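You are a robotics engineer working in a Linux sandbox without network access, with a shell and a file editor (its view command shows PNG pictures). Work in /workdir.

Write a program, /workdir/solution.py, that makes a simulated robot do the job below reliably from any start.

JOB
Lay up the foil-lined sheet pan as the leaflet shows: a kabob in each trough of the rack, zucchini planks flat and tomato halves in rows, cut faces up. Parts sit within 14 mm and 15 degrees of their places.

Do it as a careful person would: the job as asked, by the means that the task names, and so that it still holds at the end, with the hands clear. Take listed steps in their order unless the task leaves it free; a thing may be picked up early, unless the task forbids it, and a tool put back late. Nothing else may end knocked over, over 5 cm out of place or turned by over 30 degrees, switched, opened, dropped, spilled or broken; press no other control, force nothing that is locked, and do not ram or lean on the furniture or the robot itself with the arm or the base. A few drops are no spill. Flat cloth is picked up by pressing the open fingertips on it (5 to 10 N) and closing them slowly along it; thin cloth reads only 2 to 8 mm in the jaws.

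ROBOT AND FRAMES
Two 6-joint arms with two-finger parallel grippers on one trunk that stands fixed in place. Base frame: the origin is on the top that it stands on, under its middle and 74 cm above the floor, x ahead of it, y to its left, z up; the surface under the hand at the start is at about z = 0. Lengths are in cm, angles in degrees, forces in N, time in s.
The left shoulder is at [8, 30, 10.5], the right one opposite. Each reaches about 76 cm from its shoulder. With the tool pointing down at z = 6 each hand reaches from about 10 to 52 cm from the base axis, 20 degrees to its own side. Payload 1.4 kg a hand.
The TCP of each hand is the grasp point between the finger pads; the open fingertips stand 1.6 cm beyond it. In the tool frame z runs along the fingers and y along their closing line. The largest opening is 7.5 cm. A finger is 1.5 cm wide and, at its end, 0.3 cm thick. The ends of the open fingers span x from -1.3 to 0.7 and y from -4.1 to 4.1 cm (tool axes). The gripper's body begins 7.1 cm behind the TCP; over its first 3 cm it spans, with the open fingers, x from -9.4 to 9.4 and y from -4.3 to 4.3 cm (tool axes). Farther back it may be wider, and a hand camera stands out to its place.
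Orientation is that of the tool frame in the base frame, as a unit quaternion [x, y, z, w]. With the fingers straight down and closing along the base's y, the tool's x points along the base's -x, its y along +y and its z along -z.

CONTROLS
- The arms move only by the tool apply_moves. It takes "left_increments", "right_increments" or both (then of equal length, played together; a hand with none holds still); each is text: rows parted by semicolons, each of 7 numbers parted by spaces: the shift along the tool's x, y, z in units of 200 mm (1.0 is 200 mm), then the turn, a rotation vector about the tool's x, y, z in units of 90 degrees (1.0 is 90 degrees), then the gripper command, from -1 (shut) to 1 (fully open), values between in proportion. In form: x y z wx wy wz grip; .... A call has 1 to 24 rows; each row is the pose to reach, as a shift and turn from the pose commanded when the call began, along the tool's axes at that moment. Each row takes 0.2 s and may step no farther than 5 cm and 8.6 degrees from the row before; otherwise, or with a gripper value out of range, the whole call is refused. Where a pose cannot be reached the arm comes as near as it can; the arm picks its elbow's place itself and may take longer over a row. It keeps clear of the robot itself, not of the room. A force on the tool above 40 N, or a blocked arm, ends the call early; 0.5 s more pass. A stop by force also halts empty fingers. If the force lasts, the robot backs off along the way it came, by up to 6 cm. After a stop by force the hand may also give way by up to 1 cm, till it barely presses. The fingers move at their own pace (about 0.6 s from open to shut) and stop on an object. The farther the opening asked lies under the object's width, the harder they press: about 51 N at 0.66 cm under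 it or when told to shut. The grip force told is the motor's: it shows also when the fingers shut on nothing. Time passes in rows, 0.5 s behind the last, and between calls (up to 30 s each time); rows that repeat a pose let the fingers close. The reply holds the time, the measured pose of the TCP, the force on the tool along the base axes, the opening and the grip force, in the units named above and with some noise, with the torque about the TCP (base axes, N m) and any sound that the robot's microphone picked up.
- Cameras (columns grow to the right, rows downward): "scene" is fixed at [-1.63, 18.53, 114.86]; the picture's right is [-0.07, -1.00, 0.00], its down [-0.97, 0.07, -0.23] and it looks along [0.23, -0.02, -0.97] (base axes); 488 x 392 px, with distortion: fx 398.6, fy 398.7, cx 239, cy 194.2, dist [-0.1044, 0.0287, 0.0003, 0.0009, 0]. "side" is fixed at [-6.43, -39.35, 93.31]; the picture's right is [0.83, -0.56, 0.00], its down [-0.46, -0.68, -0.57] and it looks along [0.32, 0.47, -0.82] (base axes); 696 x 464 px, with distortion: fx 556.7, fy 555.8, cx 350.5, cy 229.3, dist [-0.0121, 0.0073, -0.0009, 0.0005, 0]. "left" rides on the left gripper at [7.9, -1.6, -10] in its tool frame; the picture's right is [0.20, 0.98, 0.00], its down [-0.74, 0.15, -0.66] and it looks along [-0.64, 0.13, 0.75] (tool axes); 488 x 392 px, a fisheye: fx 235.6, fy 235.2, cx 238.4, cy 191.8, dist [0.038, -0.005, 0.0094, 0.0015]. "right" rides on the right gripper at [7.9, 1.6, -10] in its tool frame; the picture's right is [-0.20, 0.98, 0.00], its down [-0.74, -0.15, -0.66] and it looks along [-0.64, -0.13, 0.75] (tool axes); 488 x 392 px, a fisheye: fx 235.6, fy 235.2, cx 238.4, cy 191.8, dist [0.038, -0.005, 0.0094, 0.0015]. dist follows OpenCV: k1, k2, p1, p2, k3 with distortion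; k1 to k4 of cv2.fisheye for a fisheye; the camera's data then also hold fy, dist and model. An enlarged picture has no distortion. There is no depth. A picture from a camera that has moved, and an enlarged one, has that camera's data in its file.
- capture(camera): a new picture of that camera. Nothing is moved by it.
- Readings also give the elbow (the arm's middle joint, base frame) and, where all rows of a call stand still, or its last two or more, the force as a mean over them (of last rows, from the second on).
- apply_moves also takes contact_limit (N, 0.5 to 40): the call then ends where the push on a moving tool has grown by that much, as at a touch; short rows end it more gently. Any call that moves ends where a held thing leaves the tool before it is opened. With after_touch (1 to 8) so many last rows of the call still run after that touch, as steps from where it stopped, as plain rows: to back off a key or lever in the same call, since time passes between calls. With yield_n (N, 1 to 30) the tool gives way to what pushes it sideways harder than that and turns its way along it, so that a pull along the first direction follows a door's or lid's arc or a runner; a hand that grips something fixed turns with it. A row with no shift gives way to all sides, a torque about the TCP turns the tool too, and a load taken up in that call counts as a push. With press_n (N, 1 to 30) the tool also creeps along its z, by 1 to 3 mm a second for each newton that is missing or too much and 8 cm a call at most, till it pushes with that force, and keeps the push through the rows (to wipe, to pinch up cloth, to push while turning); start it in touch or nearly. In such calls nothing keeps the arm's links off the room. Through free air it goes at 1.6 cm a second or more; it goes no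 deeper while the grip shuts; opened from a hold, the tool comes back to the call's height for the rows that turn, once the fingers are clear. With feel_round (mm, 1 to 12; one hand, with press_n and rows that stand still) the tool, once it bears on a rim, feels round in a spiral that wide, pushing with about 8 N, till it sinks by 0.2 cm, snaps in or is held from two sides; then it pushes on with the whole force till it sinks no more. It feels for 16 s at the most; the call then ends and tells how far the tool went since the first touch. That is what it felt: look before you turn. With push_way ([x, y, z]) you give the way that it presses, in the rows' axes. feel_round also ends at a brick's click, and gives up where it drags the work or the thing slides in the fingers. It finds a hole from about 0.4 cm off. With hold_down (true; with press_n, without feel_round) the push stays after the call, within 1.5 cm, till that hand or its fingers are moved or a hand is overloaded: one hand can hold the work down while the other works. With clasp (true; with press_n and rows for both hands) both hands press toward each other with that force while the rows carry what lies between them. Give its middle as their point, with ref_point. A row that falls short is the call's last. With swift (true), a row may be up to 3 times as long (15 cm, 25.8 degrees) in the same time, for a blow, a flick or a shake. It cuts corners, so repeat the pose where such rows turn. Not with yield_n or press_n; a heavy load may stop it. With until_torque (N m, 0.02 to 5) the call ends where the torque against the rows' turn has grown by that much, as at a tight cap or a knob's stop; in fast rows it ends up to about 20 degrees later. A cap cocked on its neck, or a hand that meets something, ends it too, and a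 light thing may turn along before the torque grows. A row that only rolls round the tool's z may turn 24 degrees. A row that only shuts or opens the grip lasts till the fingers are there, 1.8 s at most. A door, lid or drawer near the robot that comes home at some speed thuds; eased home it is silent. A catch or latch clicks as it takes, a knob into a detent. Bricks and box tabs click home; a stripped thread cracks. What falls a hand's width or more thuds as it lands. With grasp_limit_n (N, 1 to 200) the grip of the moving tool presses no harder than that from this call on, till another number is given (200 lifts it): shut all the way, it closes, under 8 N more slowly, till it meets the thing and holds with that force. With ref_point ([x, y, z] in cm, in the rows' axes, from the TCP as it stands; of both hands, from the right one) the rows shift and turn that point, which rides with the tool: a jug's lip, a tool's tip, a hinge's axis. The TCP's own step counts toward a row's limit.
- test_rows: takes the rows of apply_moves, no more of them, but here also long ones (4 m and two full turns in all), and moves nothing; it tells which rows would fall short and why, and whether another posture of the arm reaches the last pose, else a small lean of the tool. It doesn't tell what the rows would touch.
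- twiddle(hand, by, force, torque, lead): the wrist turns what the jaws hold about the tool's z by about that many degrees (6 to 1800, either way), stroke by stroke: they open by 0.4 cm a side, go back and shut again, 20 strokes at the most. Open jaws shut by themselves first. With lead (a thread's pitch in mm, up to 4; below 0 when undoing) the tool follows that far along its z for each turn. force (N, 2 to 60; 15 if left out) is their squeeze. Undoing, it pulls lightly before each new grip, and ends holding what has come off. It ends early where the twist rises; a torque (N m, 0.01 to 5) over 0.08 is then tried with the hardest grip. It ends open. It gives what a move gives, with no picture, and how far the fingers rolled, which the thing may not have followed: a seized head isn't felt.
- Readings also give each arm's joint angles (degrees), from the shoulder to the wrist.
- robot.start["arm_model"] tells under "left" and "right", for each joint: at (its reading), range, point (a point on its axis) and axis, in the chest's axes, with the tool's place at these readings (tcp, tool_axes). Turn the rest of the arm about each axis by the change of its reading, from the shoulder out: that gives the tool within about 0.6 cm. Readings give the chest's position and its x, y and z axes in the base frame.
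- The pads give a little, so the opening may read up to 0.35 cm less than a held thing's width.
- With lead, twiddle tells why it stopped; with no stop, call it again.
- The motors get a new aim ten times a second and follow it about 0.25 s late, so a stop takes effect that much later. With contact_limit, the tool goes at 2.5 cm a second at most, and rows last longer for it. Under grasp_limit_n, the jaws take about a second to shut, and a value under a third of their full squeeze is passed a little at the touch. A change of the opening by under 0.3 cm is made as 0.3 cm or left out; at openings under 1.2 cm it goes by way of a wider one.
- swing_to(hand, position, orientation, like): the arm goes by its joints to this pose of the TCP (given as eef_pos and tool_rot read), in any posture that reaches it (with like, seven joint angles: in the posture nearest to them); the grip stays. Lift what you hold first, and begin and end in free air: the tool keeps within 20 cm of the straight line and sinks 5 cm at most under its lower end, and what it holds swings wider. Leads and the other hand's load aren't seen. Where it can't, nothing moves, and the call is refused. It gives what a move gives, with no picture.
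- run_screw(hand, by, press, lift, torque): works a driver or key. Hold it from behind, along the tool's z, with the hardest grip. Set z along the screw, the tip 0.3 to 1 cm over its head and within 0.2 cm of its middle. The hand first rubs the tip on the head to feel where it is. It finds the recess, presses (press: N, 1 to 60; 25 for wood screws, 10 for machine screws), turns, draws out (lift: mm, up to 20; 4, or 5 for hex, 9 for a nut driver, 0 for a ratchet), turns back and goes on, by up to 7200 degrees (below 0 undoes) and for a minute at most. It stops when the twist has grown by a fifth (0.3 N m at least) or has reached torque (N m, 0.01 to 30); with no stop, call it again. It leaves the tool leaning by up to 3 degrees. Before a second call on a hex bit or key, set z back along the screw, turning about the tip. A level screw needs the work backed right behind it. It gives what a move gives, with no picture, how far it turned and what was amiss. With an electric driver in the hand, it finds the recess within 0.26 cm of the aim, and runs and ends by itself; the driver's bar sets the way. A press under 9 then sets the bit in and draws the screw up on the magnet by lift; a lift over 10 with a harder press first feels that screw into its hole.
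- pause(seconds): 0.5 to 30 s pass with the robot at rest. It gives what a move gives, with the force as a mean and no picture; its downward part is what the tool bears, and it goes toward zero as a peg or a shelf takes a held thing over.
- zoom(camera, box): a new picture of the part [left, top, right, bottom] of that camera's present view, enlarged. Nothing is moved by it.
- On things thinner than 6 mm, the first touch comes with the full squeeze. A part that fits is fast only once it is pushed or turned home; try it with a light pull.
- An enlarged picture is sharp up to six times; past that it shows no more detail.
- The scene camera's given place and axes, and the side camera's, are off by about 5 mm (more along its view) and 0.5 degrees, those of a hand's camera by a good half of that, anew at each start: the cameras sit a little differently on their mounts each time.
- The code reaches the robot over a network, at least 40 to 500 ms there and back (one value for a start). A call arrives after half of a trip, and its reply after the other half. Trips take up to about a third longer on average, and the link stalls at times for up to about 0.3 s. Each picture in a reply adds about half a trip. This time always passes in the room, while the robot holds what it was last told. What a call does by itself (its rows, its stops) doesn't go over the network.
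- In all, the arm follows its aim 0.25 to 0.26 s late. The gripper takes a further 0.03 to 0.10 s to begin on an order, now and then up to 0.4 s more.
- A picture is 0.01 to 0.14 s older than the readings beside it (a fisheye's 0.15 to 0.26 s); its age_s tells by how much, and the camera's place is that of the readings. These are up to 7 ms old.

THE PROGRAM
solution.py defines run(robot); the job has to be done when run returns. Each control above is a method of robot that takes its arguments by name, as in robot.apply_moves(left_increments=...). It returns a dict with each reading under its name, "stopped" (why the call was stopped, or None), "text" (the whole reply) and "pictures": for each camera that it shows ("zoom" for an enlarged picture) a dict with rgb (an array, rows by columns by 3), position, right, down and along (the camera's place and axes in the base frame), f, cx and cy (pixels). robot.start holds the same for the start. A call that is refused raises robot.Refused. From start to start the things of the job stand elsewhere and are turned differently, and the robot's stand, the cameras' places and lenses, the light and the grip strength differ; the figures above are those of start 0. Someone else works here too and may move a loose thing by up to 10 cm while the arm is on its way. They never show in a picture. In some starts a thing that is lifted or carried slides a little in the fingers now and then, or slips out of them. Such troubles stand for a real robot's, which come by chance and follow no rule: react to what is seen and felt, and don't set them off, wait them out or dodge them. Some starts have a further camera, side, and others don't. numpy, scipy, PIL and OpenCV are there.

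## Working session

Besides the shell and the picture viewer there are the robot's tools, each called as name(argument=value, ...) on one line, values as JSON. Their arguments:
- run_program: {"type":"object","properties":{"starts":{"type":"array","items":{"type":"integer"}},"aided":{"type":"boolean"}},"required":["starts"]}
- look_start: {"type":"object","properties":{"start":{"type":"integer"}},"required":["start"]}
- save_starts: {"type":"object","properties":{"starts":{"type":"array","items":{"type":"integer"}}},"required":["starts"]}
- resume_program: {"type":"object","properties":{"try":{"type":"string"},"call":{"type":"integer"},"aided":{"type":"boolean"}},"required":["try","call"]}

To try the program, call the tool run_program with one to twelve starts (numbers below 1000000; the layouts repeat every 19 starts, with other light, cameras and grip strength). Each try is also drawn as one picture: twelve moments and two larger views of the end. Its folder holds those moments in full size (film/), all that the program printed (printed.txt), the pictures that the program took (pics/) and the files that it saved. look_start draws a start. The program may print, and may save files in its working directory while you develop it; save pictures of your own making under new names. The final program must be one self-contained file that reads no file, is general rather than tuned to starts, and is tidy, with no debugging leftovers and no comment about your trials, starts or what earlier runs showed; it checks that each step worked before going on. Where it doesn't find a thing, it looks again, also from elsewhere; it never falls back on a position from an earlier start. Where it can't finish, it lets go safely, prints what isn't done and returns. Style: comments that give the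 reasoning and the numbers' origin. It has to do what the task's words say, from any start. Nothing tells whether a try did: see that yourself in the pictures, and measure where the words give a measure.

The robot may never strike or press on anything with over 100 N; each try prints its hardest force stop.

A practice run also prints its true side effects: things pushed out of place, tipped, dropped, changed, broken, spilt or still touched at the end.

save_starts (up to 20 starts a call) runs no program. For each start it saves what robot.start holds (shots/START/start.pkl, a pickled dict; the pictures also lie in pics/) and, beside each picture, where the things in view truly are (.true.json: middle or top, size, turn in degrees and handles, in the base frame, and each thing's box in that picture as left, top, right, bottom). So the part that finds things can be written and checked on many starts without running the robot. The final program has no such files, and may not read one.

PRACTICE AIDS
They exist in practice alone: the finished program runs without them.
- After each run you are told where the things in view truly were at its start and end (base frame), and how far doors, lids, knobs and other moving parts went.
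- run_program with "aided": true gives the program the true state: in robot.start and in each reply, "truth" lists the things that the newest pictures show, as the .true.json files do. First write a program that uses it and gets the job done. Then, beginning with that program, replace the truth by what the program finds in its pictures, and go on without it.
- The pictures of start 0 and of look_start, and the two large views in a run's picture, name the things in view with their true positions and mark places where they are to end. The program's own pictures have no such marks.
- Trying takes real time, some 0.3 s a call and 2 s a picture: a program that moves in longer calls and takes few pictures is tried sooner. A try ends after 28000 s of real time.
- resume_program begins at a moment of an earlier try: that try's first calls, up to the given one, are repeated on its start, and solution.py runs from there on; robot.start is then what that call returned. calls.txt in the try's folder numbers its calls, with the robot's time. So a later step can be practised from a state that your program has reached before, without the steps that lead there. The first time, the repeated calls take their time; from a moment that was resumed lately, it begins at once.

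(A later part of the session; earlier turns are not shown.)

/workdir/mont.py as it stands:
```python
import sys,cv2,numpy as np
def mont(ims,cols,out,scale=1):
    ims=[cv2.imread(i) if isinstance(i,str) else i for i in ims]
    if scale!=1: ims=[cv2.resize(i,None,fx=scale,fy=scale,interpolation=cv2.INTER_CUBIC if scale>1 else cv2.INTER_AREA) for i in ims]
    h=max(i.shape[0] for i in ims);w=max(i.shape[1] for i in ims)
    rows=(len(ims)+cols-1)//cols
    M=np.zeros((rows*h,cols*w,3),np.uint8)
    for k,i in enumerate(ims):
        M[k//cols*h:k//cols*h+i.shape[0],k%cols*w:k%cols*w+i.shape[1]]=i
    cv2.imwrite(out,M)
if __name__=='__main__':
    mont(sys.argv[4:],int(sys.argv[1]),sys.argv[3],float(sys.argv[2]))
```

run_program(starts=[2,12], aided=true)

```text
start 2: the program ran to its end; ended at 1 s after 2 calls; force stops 0; side effects: none; picture: runs/002_start2/film.png
truly, at the start (base frame, cm): foil-lined sheet pan middle [35.3, 8.7, 1.2], turned -6.0 degrees; kabob rack middle [24.4, 39.6, 1.8], turned -22.0 degrees; shaped beef kabob middle [40.6, 59.0, 1.5], turned 118.0 degrees; zucchini plank middle [19.4, -15.9, 0.9], turned 38.0 degrees; shaped beef kabob middle [68.8, 40.6, 1.5], turned -89.0 degrees; zucchini plank middle [31.5, -14.0, 1.3], turned 2.0 degrees; shaped beef kabob middle [47.3, 42.7, 1.9], turned 124.0 degrees; zucchini plank middle [41.7, -17.7, 1.3], turned -89.0 degrees; shaped beef kabob middle [60.0, 34.3, 1.5], turned -22.0 degrees; zucchini plank middle [48.3, -17.0, 1.3], turned -96.0 degrees; tomato half middle [29.7, -27.9, 1.6], turned -91.0 degrees; tomato half middle [66.3, -26.8, 1.2], turned -56.0 degrees; tomato half middle [51.9, -39.1, 1.2], turned -70.0 degrees; vegetable platter middle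 [38.3, -21.9, 0.6], turned -91.0 degrees; meat platter middle [39.4, 39.5, 0.6], turned -90.0 degrees; checked tea towel middle [35.6, -54.0, 1.8], its own corners [[32.6, -46.0, 0.1], [26.8, -51.8, 1.8], [42.5, -64.5, 0.1], [49.5, -49.7, 0.1]], 33% lying open
truly, at the end (base frame, cm): foil-lined sheet pan middle [35.3, 8.7, 1.2], turned -6.0 degrees; kabob rack middle [24.4, 39.6, 1.8], turned -22.0 degrees; shaped beef kabob middle [40.6, 59.0, 1.5], turned 118.0 degrees; zucchini plank middle [19.4, -15.9, 0.9], turned 38.0 degrees; shaped beef kabob middle [68.8, 40.6, 1.5], turned -89.0 degrees; zucchini plank middle [31.5, -14.0, 1.3], turned 2.0 degrees; shaped beef kabob middle [47.3, 42.7, 1.9], turned 124.0 degrees; zucchini plank middle [41.7, -17.7, 1.3], turned -89.0 degrees; shaped beef kabob middle [60.0, 34.3, 1.5], turned -22.0 degrees; zucchini plank middle [48.3, -17.0, 1.3], turned -96.0 degrees; tomato half middle [29.7, -27.9, 1.6], turned -91.0 degrees; tomato half middle [66.3, -26.8, 1.2], turned -56.0 degrees; tomato half middle [51.9, -39.1, 1.2], turned -70.0 degrees; vegetable platter middle [38.3, -21.9, 0.6], turned -91.0 degrees; meat platter middle [39.4, 39.5, 0.6], turned -90.0 degrees; checked tea towel middle [35.6, -54.0, 1.8], its own corners [[32.6, -46.0, 0.1], [26.8, -51.8, 1.8], [42.5, -64.5, 0.1], [49.5, -49.7, 0.1]], 33% lying open
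4, -15.9, 0.9], 'size': [9.3, 3.7, 1.8], 'yaw': 38.0, 'tilt': 0, 'foot_top_z': [0.0, 1.8]}, {'name': 'shaped beef kabob', 'centre': [68.8, 40.6, 1.5], 'size': [10.4, 3.1, 3.1], 'yaw': -89.0, 'tilt': 0, 'foot_top_z': [0.0, 3.1]}, {'name': 'zucchini plank', 'centre': [31.5, -14.0, 1.3], 'size': [9.3, 3.7, 1.8], 'yaw': 2.0, 'tilt': 0, 'foot_top_z': [0.4, 2.2]}, {'name': 'shaped beef kabob', 'centre': [47.3, 42.7, 1.9], 'size': [10.4, 3.1, 3.1], 'yaw': 124.0, 'tilt': 0, 'foot_top_z': [0.4, 3.5]}, {'name': 'zucchini plank', 'centre': [41.7, -17.7, 1.3], 'size': [9.3, 3.7, 1.8], 'yaw': -89.0, 'tilt': 0, 'foot_top_z': [0.4, 2.2]}, {'name': 'shaped beef kabob', 'centre': [60.0, 34.3, 1.5], 'size': [10.4, 3.1, 3.1], 'yaw': -22.0, 'tilt': 0, 'foot_top_z': [0.0, 3.1]}, {'name': 'zucchini plank', 'centre': [48.3, -17.0, 1.3], 'size': [9.3, 3.7, 1.8], 'yaw': -96.0, 'tilt': 0, 'foot_top_z': [0.4, 2.2]}, {'name': 'tomato half', 'centre': [29.7, -27.9, 1.6], 'size': [4.8, 4.8, 2.3], 'yaw': -91.0, 'tilt': 0, 'foot_top_z': [0.4, 2.7]}, {'name': 'tomato half', 'centre': [66.3, -26.8, 1.2], 'size': [4.8, 4.8, 2.3], 'yaw': -56.0, 'tilt': 0, 'foot_top_z': [0.0, 2.3]}, {'name': 'tomato half', 'centre': [51.9, -39.1, 1.2], 'size': [4.8, 4.8, 2.3], 'yaw': -70.0, 'tilt': 0, 'foot_top_z': [0.0, 2.3]}, {'name': 'vegetable platter', 'centre': [38.3, -21.9, 0.6], 'size': [23.0, 29.0, 1.2], 'yaw': -91.0, 'tilt': 0, 'foot_top_z': [0.0, 1.2]}, {'name': 'meat platter', 'centre': [39.4, 39.5, 0.6], 'size': [23.0, 29.0, 1.2], 'yaw': -90.0, 'tilt': 0, 'foot_top_z': [0.0, 1.2]}, {'name': 'checked tea towel', 'centre': [35.6, -54.0, 1.8], 'corners': [[29.5, -60.2, 1.1], [41.5, -69.5, 1.6], [49.5, -49.7, 0.1], [31.1, -41.4, 0.1]], 'top_z': 6.1, 'own_corners': [[32.6, -46.0, 0.1], [26.8, -51.8, 1.8], [42.5, -64.5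, 0.1], [49.5, -49.7, 0.1]], 'lies_open': 0.33}]
[168, 135, 318, 255] 3.24 times; it has an f, cx and cy of its own {'position': array([  5.3 ,  16.47, 119.05]), 'right': array([-0.2121, -0.9773,  0.    ]), 'down': array([-0.9447,  0.205 , -0.2559]), 'along': array([ 0.2501, -0.0543, -0.9667]), 'f': 1465.7, 'cx': 230.9, 'cy': 193.1, 'age_s': 0.046, 'rgb': (392, 488, 3)}
[85, 218, 185, 298] 4.75 times; it has an f, cx and cy of its own {'position': array([  5.3 ,  16.47, 119.05]), 'right': array([-0.2121, -0.9773,  0.    ]), 'down': array([-0.9447,  0.205 , -0.2559]), 'along': array([ 0.2501, -0.0543, -0.9667]), 'f': 2150.6, 'cx': 745.0, 'cy': -111.9, 'age_s': 0.039, 'rgb': (392, 488, 3)}

start 12: the program ran to its end; ended at 0 s after 2 calls; force stops 0; side effects: none; picture: runs/002_start12/film.png
truly, at the start (base frame, cm): foil-lined sheet pan middle [40.2, 15.3, 1.2], turned 3.0 degrees; kabob rack middle [30.2, 46.9, 1.7], turned -4.0 degrees; shaped beef kabob middle [61.6, 50.8, 1.5], turned 126.0 degrees; zucchini plank middle [28.0, -15.1, 1.3], turned -83.0 degrees; shaped beef kabob middle [44.1, 48.5, 1.9], turned -6.0 degrees; zucchini plank middle [34.6, -13.9, 1.3], turned -90.0 degrees; shaped beef kabob middle [56.0, 39.1, 1.7], turned 164.0 degrees; zucchini plank middle [41.2, -14.4, 1.3], turned -85.0 degrees; shaped beef kabob middle [43.3, 37.7, 1.9], turned -6.0 degrees; zucchini plank middle [47.7, -13.2, 1.3], turned -92.0 degrees; tomato half middle [37.1, -25.8, 1.6], turned -40.0 degrees; tomato half middle [50.6, -26.8, 1.6], turned -78.0 degrees; tomato half middle [59.8, -17.6, 1.2], turned -157.0 degrees; meat platter middle [37.0, 46.3, 0.6], turned -94.0 degrees; vegetable platter middle [38.1, -18.8, 0.6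], turned -87.0 degrees; checked tea towel middle [35.6, -49.0, 1.8], its own corners [[32.6, -41.0, 0.1], [26.8, -46.8, 1.8], [42.5, -59.5, 0.1], [49.5, -44.7, 0.1]], 33% lying open
truly, at the end (base frame, cm): foil-lined sheet pan middle [40.2, 15.3, 1.2], turned 3.0 degrees; kabob rack middle [30.2, 46.9, 1.7], turned -4.0 degrees; shaped beef kabob middle [61.6, 50.8, 1.5], turned 126.0 degrees; zucchini plank middle [28.0, -15.1, 1.3], turned -83.0 degrees; shaped beef kabob middle [44.1, 48.5, 1.9], turned -6.0 degrees; zucchini plank middle [34.6, -13.9, 1.3], turned -90.0 degrees; shaped beef kabob middle [56.0, 39.1, 1.7], turned 164.0 degrees; zucchini plank middle [41.2, -14.4, 1.3], turned -85.0 degrees; shaped beef kabob middle [43.3, 37.7, 1.9], turned -6.0 degrees; zucchini plank middle [47.7, -13.2, 1.3], turned -92.0 degrees; tomato half middle [37.1, -25.8, 1.6], turned -40.0 degrees; tomato half middle [50.6, -26.8, 1.6], turned -78.0 degrees; tomato half middle [59.8, -17.6, 1.2], turned -157.0 degrees; meat platter middle [37.0, 46.3, 0.6], turned -94.0 degrees; vegetable platter middle [38.1, -18.8, 0.6], turned -87.0 degrees; checked tea towel middle [35.6, -49.0, 1.8], its own corners [[32.6, -41.0, 0.1], [26.8, -46.8, 1.8], [42.5, -59.5, 0.1], [49.5, -44.7, 0.1]], 33% lying open
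 -15.1, 1.3], 'size': [9.3, 3.7, 1.8], 'yaw': -83.0, 'tilt': 0, 'foot_top_z': [0.4, 2.2]}, {'name': 'shaped beef kabob', 'centre': [44.1, 48.5, 1.9], 'size': [10.4, 3.1, 3.1], 'yaw': -6.0, 'tilt': 0, 'foot_top_z': [0.4, 3.5]}, {'name': 'zucchini plank', 'centre': [34.6, -13.9, 1.3], 'size': [9.3, 3.7, 1.8], 'yaw': -90.0, 'tilt': 0, 'foot_top_z': [0.4, 2.2]}, {'name': 'shaped beef kabob', 'centre': [56.0, 39.1, 1.7], 'size': [10.4, 3.1, 3.1], 'yaw': 164.0, 'tilt': 2, 'foot_top_z': [0.0, 3.4]}, {'name': 'zucchini plank', 'centre': [41.2, -14.4, 1.3], 'size': [9.3, 3.7, 1.8], 'yaw': -85.0, 'tilt': 0, 'foot_top_z': [0.4, 2.2]}, {'name': 'shaped beef kabob', 'centre': [43.3, 37.7, 1.9], 'size': [10.4, 3.1, 3.1], 'yaw': -6.0, 'tilt': 0, 'foot_top_z': [0.4, 3.5]}, {'name': 'zucchini plank', 'centre': [47.7, -13.2, 1.3], 'size': [9.3, 3.7, 1.8], 'yaw': -92.0, 'tilt': 0, 'foot_top_z': [0.4, 2.2]}, {'name': 'tomato half', 'centre': [37.1, -25.8, 1.6], 'size': [4.8, 4.8, 2.3], 'yaw': -40.0, 'tilt': 0, 'foot_top_z': [0.4, 2.7]}, {'name': 'tomato half', 'centre': [50.6, -26.8, 1.6], 'size': [4.8, 4.8, 2.3], 'yaw': -78.0, 'tilt': 0, 'foot_top_z': [0.4, 2.7]}, {'name': 'tomato half', 'centre': [59.8, -17.6, 1.2], 'size': [4.8, 4.8, 2.3], 'yaw': -157.0, 'tilt': 0, 'foot_top_z': [0.0, 2.3]}, {'name': 'meat platter', 'centre': [37.0, 46.3, 0.6], 'size': [23.0, 29.0, 1.2], 'yaw': -94.0, 'tilt': 0, 'foot_top_z': [0.0, 1.2]}, {'name': 'vegetable platter', 'centre': [38.1, -18.8, 0.6], 'size': [23.0, 29.0, 1.2], 'yaw': -87.0, 'tilt': 0, 'foot_top_z': [0.0, 1.2]}, {'name': 'checked tea towel', 'centre': [35.6, -49.0, 1.8], 'corners': [[29.5, -55.2, 1.1], [41.5, -64.5, 1.6], [49.5, -44.7, 0.1], [31.1, -36.4, 0.1]], 'top_z': 6.1, 'own_corners': [[32.6, -41.0, 0.1], [26.8, -46.8, 1.8], [42.5, -59.5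, 0.1], [49.5, -44.7, 0.1]], 'lies_open': 0.33}]
[142, 129, 292, 249] 3.23 times; it has an f, cx and cy of its own {'position': array([ 10.86,  27.06, 109.55]), 'right': array([-0.5503, -0.8349,  0.    ]), 'down': array([-0.8056,  0.531 , -0.2626]), 'along': array([ 0.2193, -0.1445, -0.9649]), 'f': 1252.7, 'cx': 316.1, 'cy': 212.8, 'age_s': 0.022, 'rgb': (392, 488, 3)}
[88, 239, 188, 319] 4.69 times; it has an f, cx and cy of its own {'position': array([ 10.86,  27.06, 109.55]), 'right': array([-0.5503, -0.8349,  0.    ]), 'down': array([-0.8056,  0.531 , -0.2626]), 'along': array([ 0.2193, -0.1445, -0.9649]), 'f': 1822.5, 'cx': 728.0, 'cy': -210.1, 'age_s': 0.021, 'rgb': (392, 488, 3)}
```

```bash
cd /workdir; ls runs/002_start2 runs/002_start2/*; cat > solution.py <<'E'
import numpy as np, cv2
def run(robot):
    s=robot.start
    p=s['pictures']['scene']
    def proj(P):
        d=np.array(P)-p['position']
        return p['cx']+p['f']*d@p['right']/(d@p['along']),p['cy']+p['f']*d@p['down']/(d@p['along'])
    T=s['truth']
    def z(c,h):
        u,v=proj(c)
        r=robot.zoom(camera='scene',box=[int(max(0,u-h)),int(max(0,v-h*.8)),int(min(488,u+h)),int(min(392,v+h*.8))])
    for t in T:
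        if t['name']=='foil-lined sheet pan':
            c=np.array(t['centre'])
            z(c+[28,0,12],105)
            z(c+[24,-13,6],42)
            z(c+[24,0,6],42)
            z(c+[24,13,6],42)
            z(c+[31,10,17],50)
            z(c+[31,-10,17],50)
E
```

```text
runs/002_start2/calls.txt
runs/002_start2/film.png
runs/002_start2/printed.txt
runs/002_start2/solution.py

runs/002_start2:
calls.txt
film
film.png
pics
printed.txt
solution.py

runs/002_start2/film:
00_0s.png
01_0s.png
02_0s.png
03_0s.png
04_0s.png
05_0s.png
06_1s.png
07_1s.png
08_1s.png
09_1s.png
10_1s.png
11_1s.png

runs/002_start2/pics:
000_left.json
000_left.png
000_right.json
000_right.png
000_scene.json
000_scene.png
000_side.json
000_side.png
001_zoom.json
001_zoom.png
002_zoom.json
002_zoom.png
```

run_program(starts=[12,8], aided=true)

```text
start 12: the program ran to its end; ended at 1 s after 6 calls; force stops 0; side effects: none; picture: runs/003_start12/film.png
truly, at the start (base frame, cm): foil-lined sheet pan middle [40.2, 15.3, 1.2], turned 3.0 degrees; kabob rack middle [30.2, 46.9, 1.7], turned -4.0 degrees; shaped beef kabob middle [61.6, 50.8, 1.5], turned 126.0 degrees; zucchini plank middle [28.0, -15.1, 1.3], turned -83.0 degrees; shaped beef kabob middle [44.1, 48.5, 1.9], turned -6.0 degrees; zucchini plank middle [34.6, -13.9, 1.3], turned -90.0 degrees; shaped beef kabob middle [56.0, 39.1, 1.7], turned 164.0 degrees; zucchini plank middle [41.2, -14.4, 1.3], turned -85.0 degrees; shaped beef kabob middle [43.3, 37.7, 1.9], turned -6.0 degrees; zucchini plank middle [47.7, -13.2, 1.3], turned -92.0 degrees; tomato half middle [37.1, -25.8, 1.6], turned -40.0 degrees; tomato half middle [50.6, -26.8, 1.6], turned -78.0 degrees; tomato half middle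 [59.8, -17.6, 1.2], turned -157.0 degrees; meat platter middle [37.0, 46.3, 0.6], turned -94.0 degrees; vegetable platter middle [38.1, -18.8, 0.6], turned -87.0 degrees; checked tea towel middle [35.6, -49.0, 1.8], its own corners [[32.6, -41.0, 0.1], [26.8, -46.8, 1.8], [42.5, -59.5, 0.1], [49.5, -44.7, 0.1]], 33% lying open
truly, at the end (base frame, cm): foil-lined sheet pan middle [40.2, 15.3, 1.2], turned 3.0 degrees; kabob rack middle [30.2, 46.9, 1.7], turned -4.0 degrees; shaped beef kabob middle [61.6, 50.8, 1.5], turned 126.0 degrees; zucchini plank middle [28.0, -15.1, 1.3], turned -83.0 degrees; shaped beef kabob middle [44.1, 48.5, 1.9], turned -6.0 degrees; zucchini plank middle [34.6, -13.9, 1.3], turned -90.0 degrees; shaped beef kabob middle [56.0, 39.1, 1.7], turned 164.0 degrees; zucchini plank middle [41.2, -14.4, 1.3], turned -85.0 degrees; shaped beef kabob middle [43.3, 37.7, 1.9], turned -6.0 degrees; zucchini plank middle [47.7, -13.2, 1.3], turned -92.0 degrees; tomato half middle [37.1, -25.8, 1.6], turned -40.0 degrees; tomato half middle [50.6, -26.8, 1.6], turned -78.0 degrees; tomato half middle [59.8, -17.6, 1.2], turned -157.0 degrees; meat platter middle [37.0, 46.3, 0.6], turned -94.0 degrees; vegetable platter middle [38.1, -18.8, 0.6], turned -87.0 degrees; checked tea towel middle [35.6, -49.0, 1.8], its own corners [[32.6, -41.0, 0.1], [26.8, -46.8, 1.8], [42.5, -59.5, 0.1], [49.5, -44.7, 0.1]], 33% lying open

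start 8: the program ran to its end; ended at 3 s after 6 calls; force stops 0; side effects: none; picture: runs/003_start8/film.png
truly, at the start (base frame, cm): foil-lined sheet pan middle [36.9, 17.2, 1.2], turned -3.0 degrees; kabob rack middle [32.6, 49.5, 1.7], turned 0.0 degrees; shaped beef kabob middle [52.8, 68.3, 1.5], turned -138.0 degrees; zucchini plank middle [15.0, 11.3, 0.9], turned 114.0 degrees; shaped beef kabob middle [47.2, 53.0, 1.9], turned 15.0 degrees; zucchini plank middle [41.4, -32.3, 0.9], turned -5.0 degrees; shaped beef kabob middle [46.9, 46.8, 1.9], turned 2.0 degrees; zucchini plank middle [42.7, -9.2, 1.3], turned -88.0 degrees; shaped beef kabob middle [60.9, 51.5, 1.5], turned -84.0 degrees; zucchini plank middle [49.3, -8.4, 1.3], turned -95.0 degrees; tomato half middle [13.7, -2.7, 1.2], turned -66.0 degrees; tomato half middle [60.7, -8.5, 1.2], turned 53.0 degrees; tomato half middle [35.2, -11.3, 1.6], turned -24.0 degrees; checked tea towel middle [35.6, -44.0, 1.8], its own corners [[32.6, -36.0, 0.1], [26.8, -41.8, 1.8], [42.5, -54.5, 0.1], [49.5, -39.7, 0.1]], 33% lying open; vegetable platter middle [39.4, -13.5, 0.6], turned -90.0 degrees; meat platter middle [39.4, 49.5, 0.6], turned -90.0 degrees
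truly, at the end (base frame, cm): foil-lined sheet pan middle [36.9, 17.2, 1.2], turned -3.0 degrees; kabob rack middle [32.6, 49.5, 1.7], turned 0.0 degrees; shaped beef kabob middle [52.8, 68.3, 1.5], turned -138.0 degrees; zucchini plank middle [15.0, 11.3, 0.9], turned 114.0 degrees; shaped beef kabob middle [47.2, 53.0, 1.9], turned 15.0 degrees; zucchini plank middle [41.4, -32.3, 0.9], turned -5.0 degrees; shaped beef kabob middle [46.9, 46.8, 1.9], turned 2.0 degrees; zucchini plank middle [42.7, -9.2, 1.3], turned -88.0 degrees; shaped beef kabob middle [60.9, 51.5, 1.5], turned -84.0 degrees; zucchini plank middle [49.3, -8.4, 1.3], turned -95.0 degrees; tomato half middle [13.7, -2.7, 1.2], turned -66.0 degrees; tomato half middle [60.7, -8.5, 1.2], turned 53.0 degrees; tomato half middle [35.2, -11.3, 1.6], turned -24.0 degrees; checked tea towel middle [35.6, -44.0, 1.8], its own corners [[32.6, -36.0, 0.1], [26.8, -41.8, 1.8], [42.5, -54.5, 0.1], [49.5, -39.7, 0.1]], 33% lying open; vegetable platter middle [39.4, -13.5, 0.6], turned -90.0 degrees; meat platter middle [39.4, 49.5, 0.6], turned -90.0 degrees
```

look_start(start=12)

```text
time_s: 0.0
left_eef_pos: [24.65, 48.63, 11.63]
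left_tool_rot: [-0.001, 1.0, 0.0, -0.003]
left_wrist_force: [-0.2, 0.1, 0.0]
left_torque: [0.01, 0.02, -0.03]
left_grip_width: 7.5
left_gripper_force: 0.1
left_joint angles: [-38.8, 5.6, 0.0, 100.7, 73.9, 90.2, -38.7]
left_elbow: [9.59, 32.89, 36.81]
right_eef_pos: [39.85, -29.79, 13.08]
right_tool_rot: [0.003, 1.0, 0.001, 0.003]
right_wrist_force: [-0.7, -1.0, 0.0]
right_torque: [-0.01, 0.03, -0.01]
right_grip_width: 7.5
right_gripper_force: 0.1
right_joint angles: [0.2, 24.8, 0.0, 72.9, 82.0, 89.9, 0.6]
right_elbow: [19.12, -29.99, 34.49]
chest position: [-0.01, -0.0, 10.49]
chest axes: [[1.0, 0.0, 0.0], [0.0, 1.0, 0.0], [0.0, 0.0, 1.0]]
pictures: runs/004_start12/pics/000_scene.png, runs/004_start12/pics/000_right.png, runs/004_start12/pics/000_left.png, runs/004_start12/pics/000_side.png
```

```bash
cd /workdir; python3 mont.py 3 1.3 v/a.png runs/003_start12/pics/00[1-6]_zoom.png; python3 mont.py 3 1.3 v/b.png runs/003_start8/pics/00[1-6]_zoom.png; python3 mont.py 2 1.4 v/c.png runs/004_start12/pics/000_{scene,side,left,right}.png; cat runs/003_start12/calls.txt
```

```text
1 0.1 s zoom
2 0.3 s zoom
3 0.5 s zoom
4 0.7 s zoom
5 0.9 s zoom
6 1.1 s zoom
```

View /workdir/v/a.png

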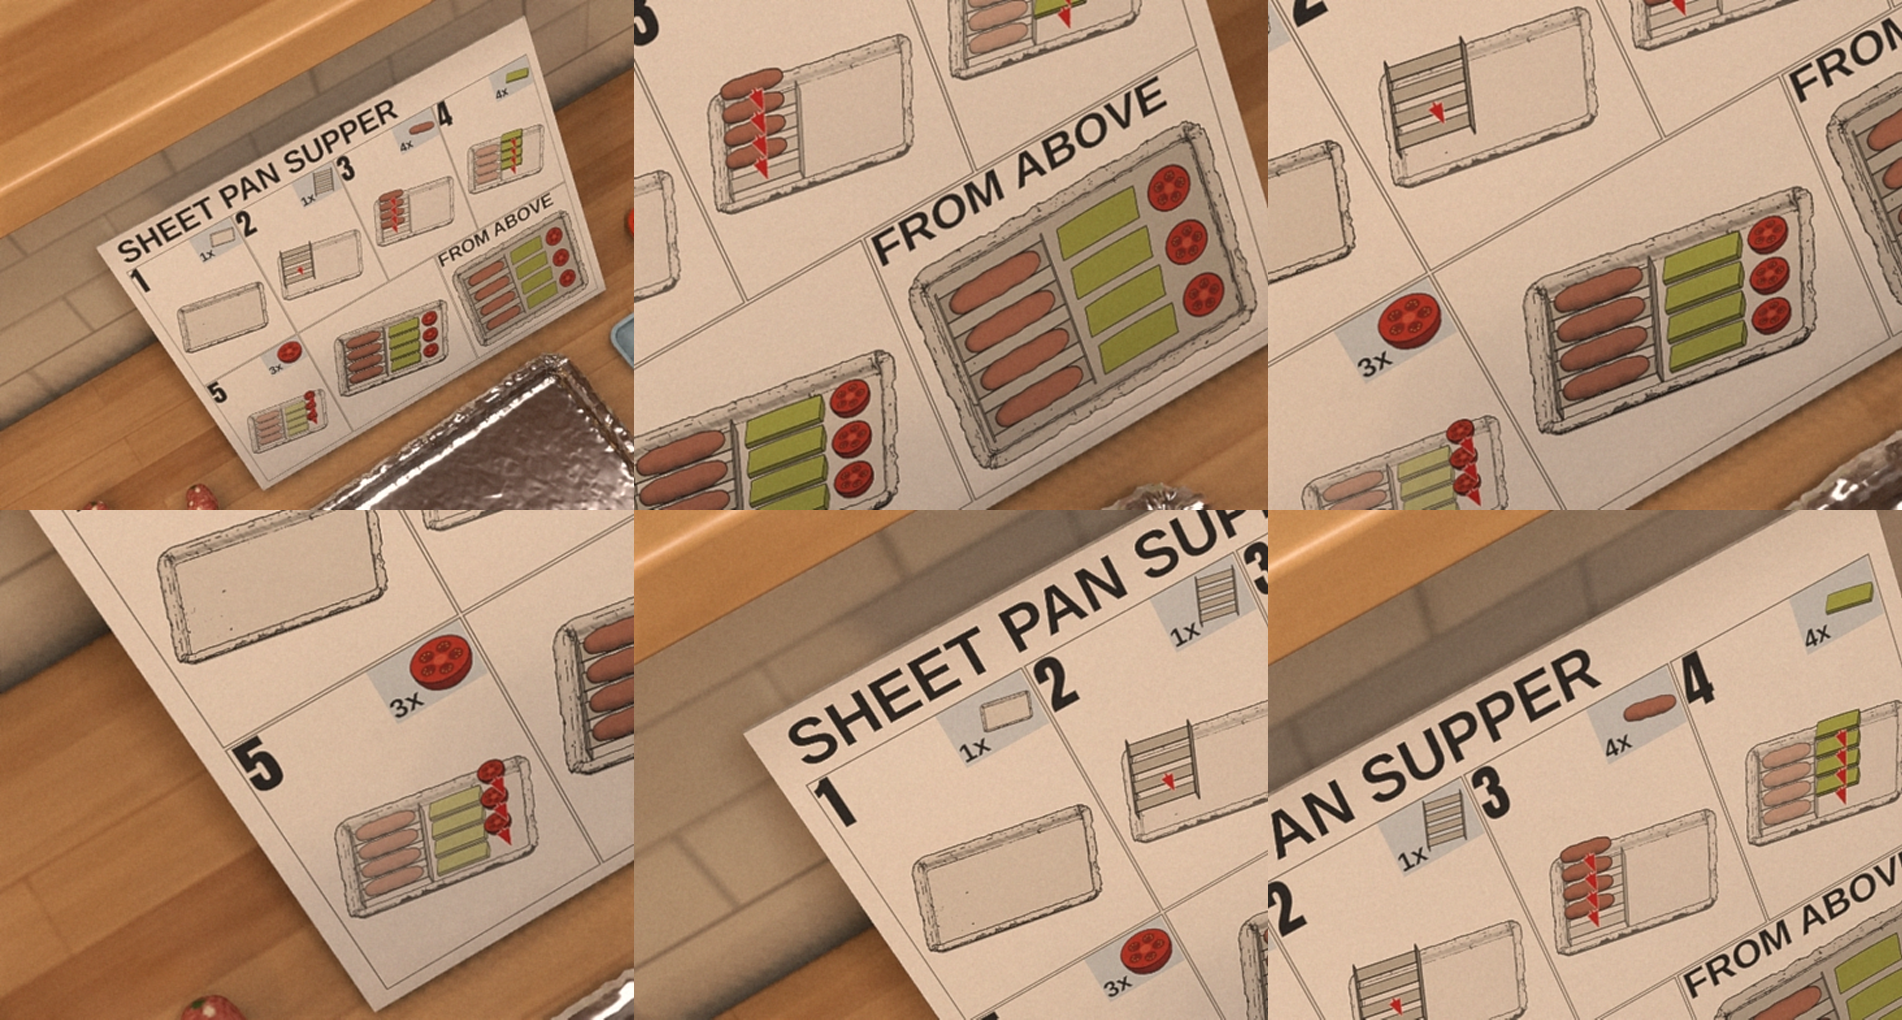

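View /workdir/v/b.png

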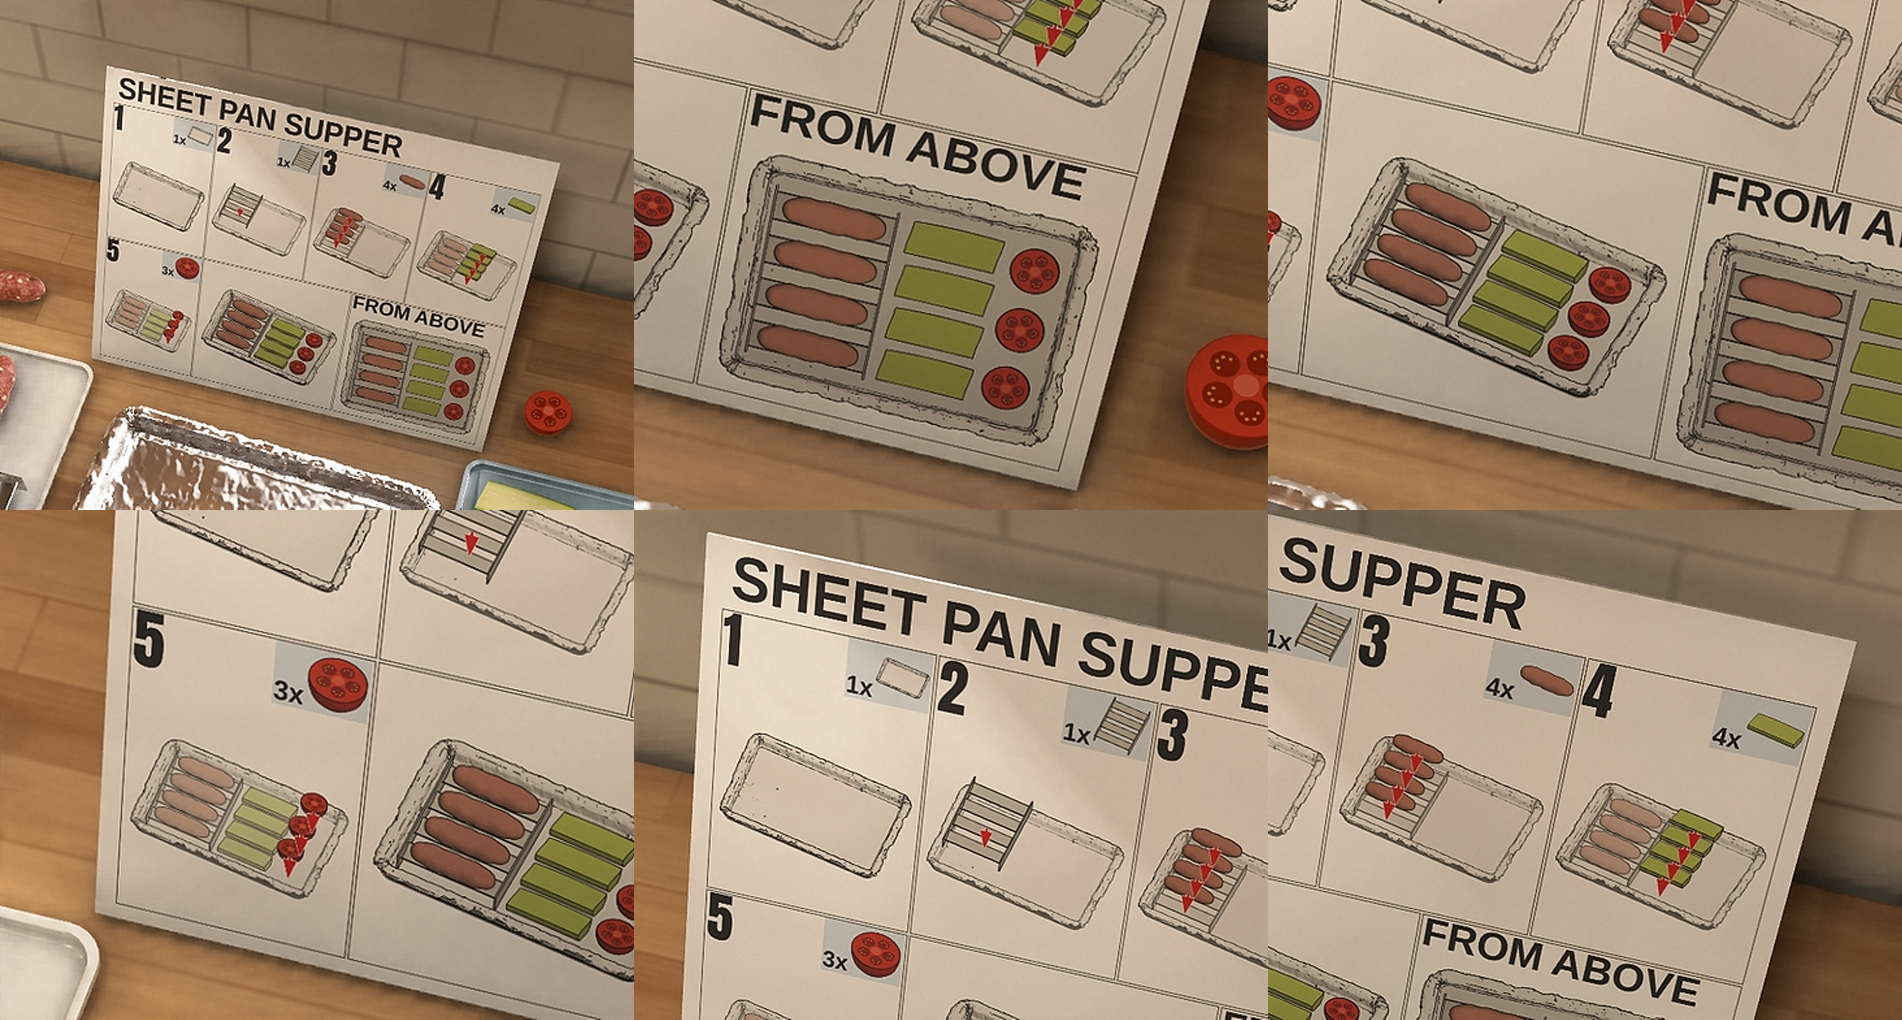

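View /workdir/v/c.png

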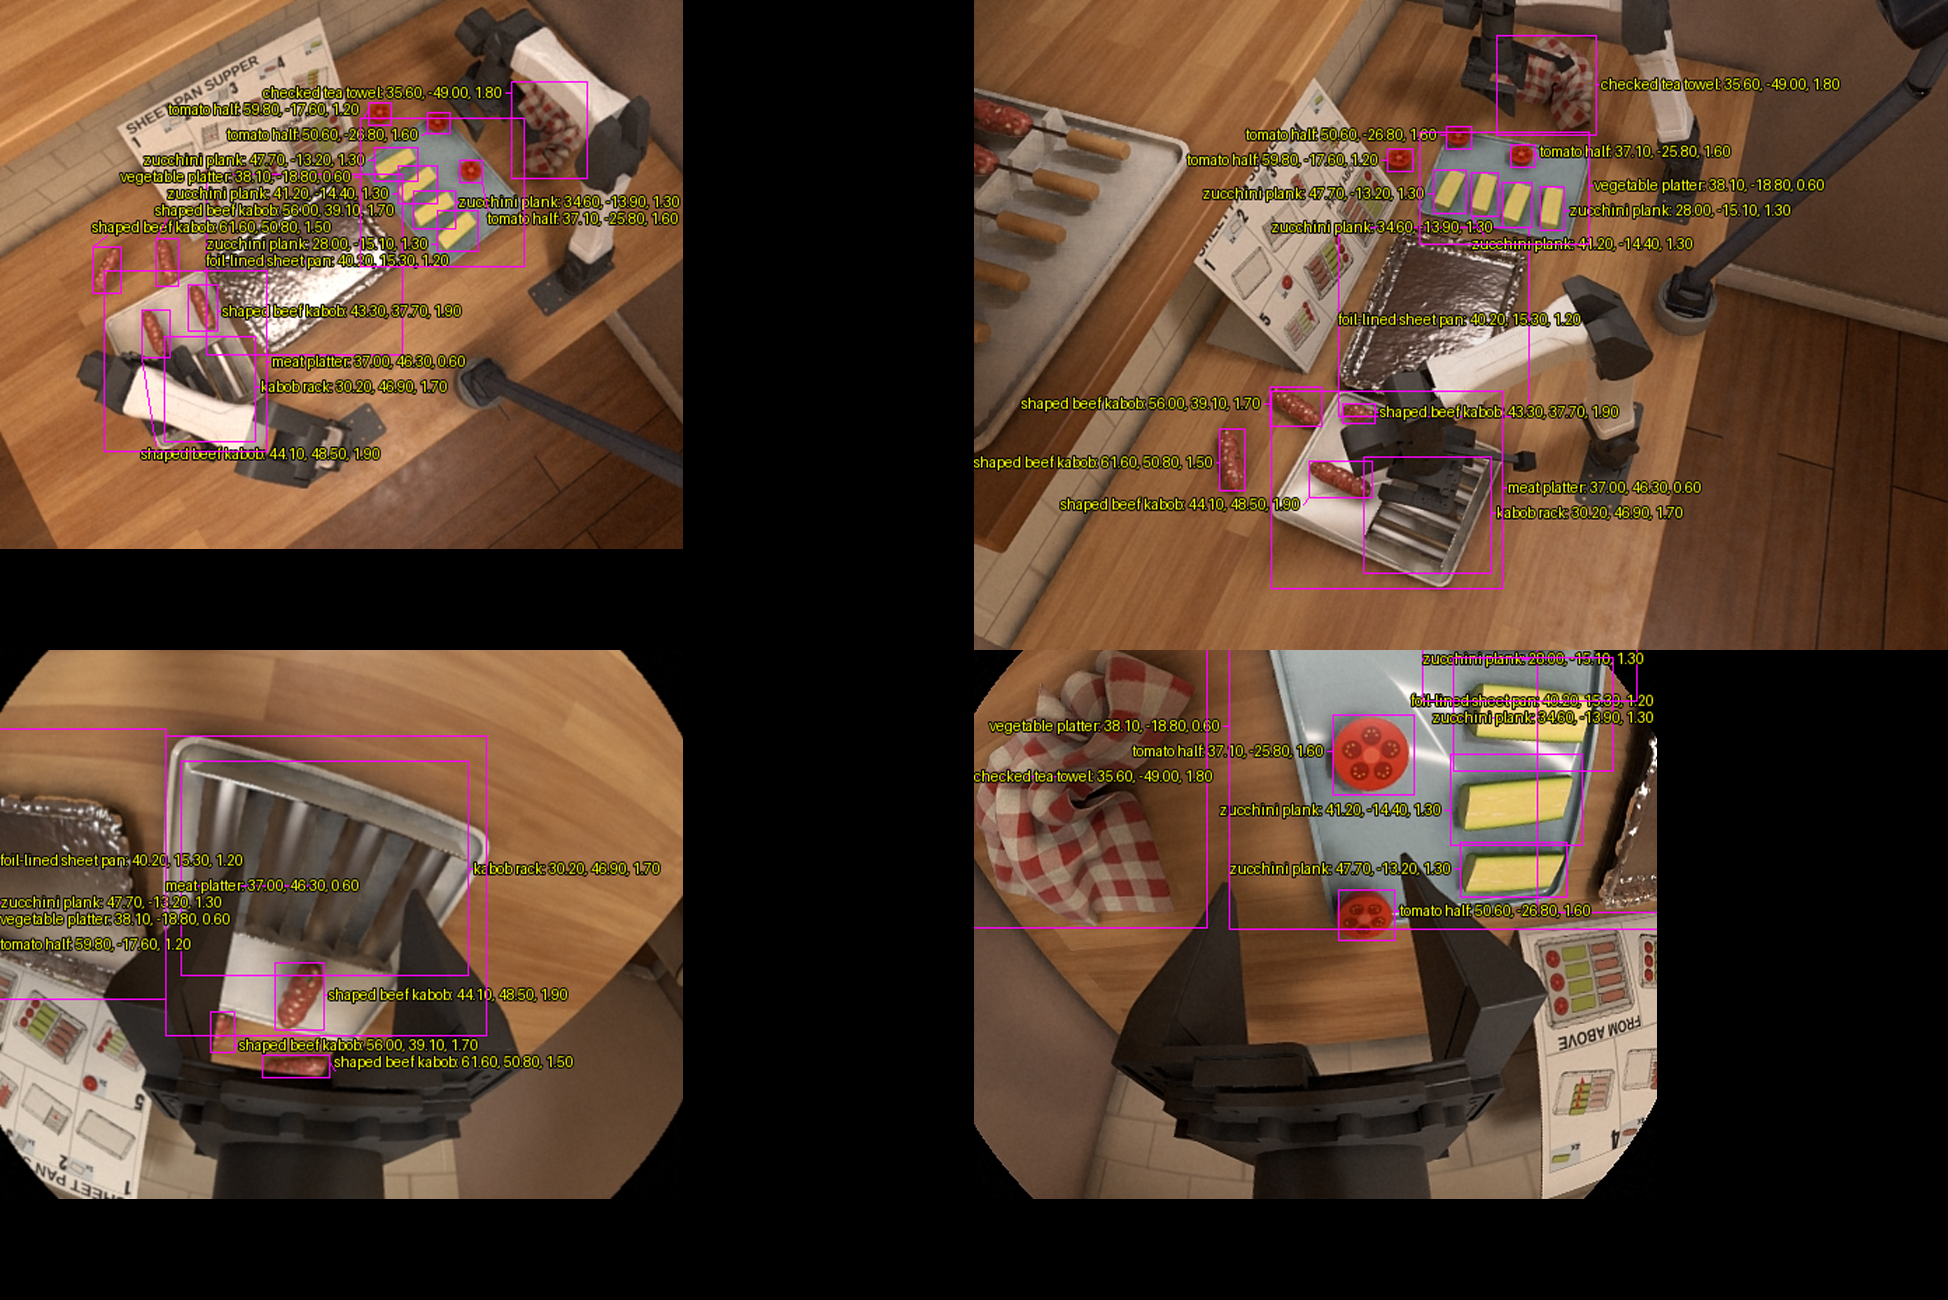

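```bash
cd /workdir; cat > rect_leaf.py <<'E'
import cv2,numpy as np,json
# rectify the leaflet using its four outer corners in the overview zoom, then the close zoom
for run,cs in (('003_start8',[(107,66),(559,162),(485,452),(92,358)]),('003_start12',[(96,246),(525,16),(607,289),(263,489)])):
    j=json.load(open(f'runs/{run}/pics/001_zoom.json'));j2=json.load(open(f'runs/{run}/pics/002_zoom.json'))
    im=cv2.imread(f'runs/{run}/pics/001_zoom.png')
    c=np.array(cs,float)/1.3
    R=np.array([j['right'],j['down'],j['along']]);P=np.array(j['position'])
    rays=np.array([[(u-j['cx'])/j['f'],(v-j['cy'])/j['f'],1] for u,v in c])@R
    B=[P+r*(0.1-P[2])/r[2] for r in rays[2:]]
    T=[P+r*(26.5-P[2])/r[2] for r in rays[:2]]
    print(np.round(B,1),np.round(T,1),np.linalg.norm(B[0]-B[1]),np.linalg.norm(T[0]-T[1]),np.linalg.norm(T[0]-B[1]),np.linalg.norm(T[1]-B[0]))
    S=100
    H=cv2.getPerspectiveTransform(np.float32([[0,0],[42,0],[42,29.7],[0,29.7]])*S,np.float32(c))
    K=lambda j:np.array([[j['f'],0,j['cx']],[0,j['f'],j['cy']],[0,0,1]])
    H2=K(j2)@np.linalg.inv(K(j))@H@np.array([[1,0,26.5*S],[0,1,17.5*S],[0,0,1]])
    o=cv2.warpPerspective(cv2.imread(f'runs/{run}/pics/002_zoom.png'),H2,(1550,1150),flags=cv2.WARP_INVERSE_MAP|cv2.INTER_CUBIC)
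    cv2.imwrite(f'v/leaf_{run}.png',o)
E
python3 rect_leaf.py
```

```text
[[56.4 -3.4  0.1]
 [56.2 39.3  0.1]] [[71.2 39.4 26.5]
 [71.4 -2.8 26.5]] 42.6505099020937 42.18717670118799 30.364774981864084 30.352634893421236
[[ 57.5 -10.2   0.1]
 [ 58.1  32.2   0.1]] [[ 72.9  32.   26.5]
 [ 72.4 -10.1  26.5]] 42.34569115549883 42.16696685941375 30.269099164516064 30.315810176029032
```

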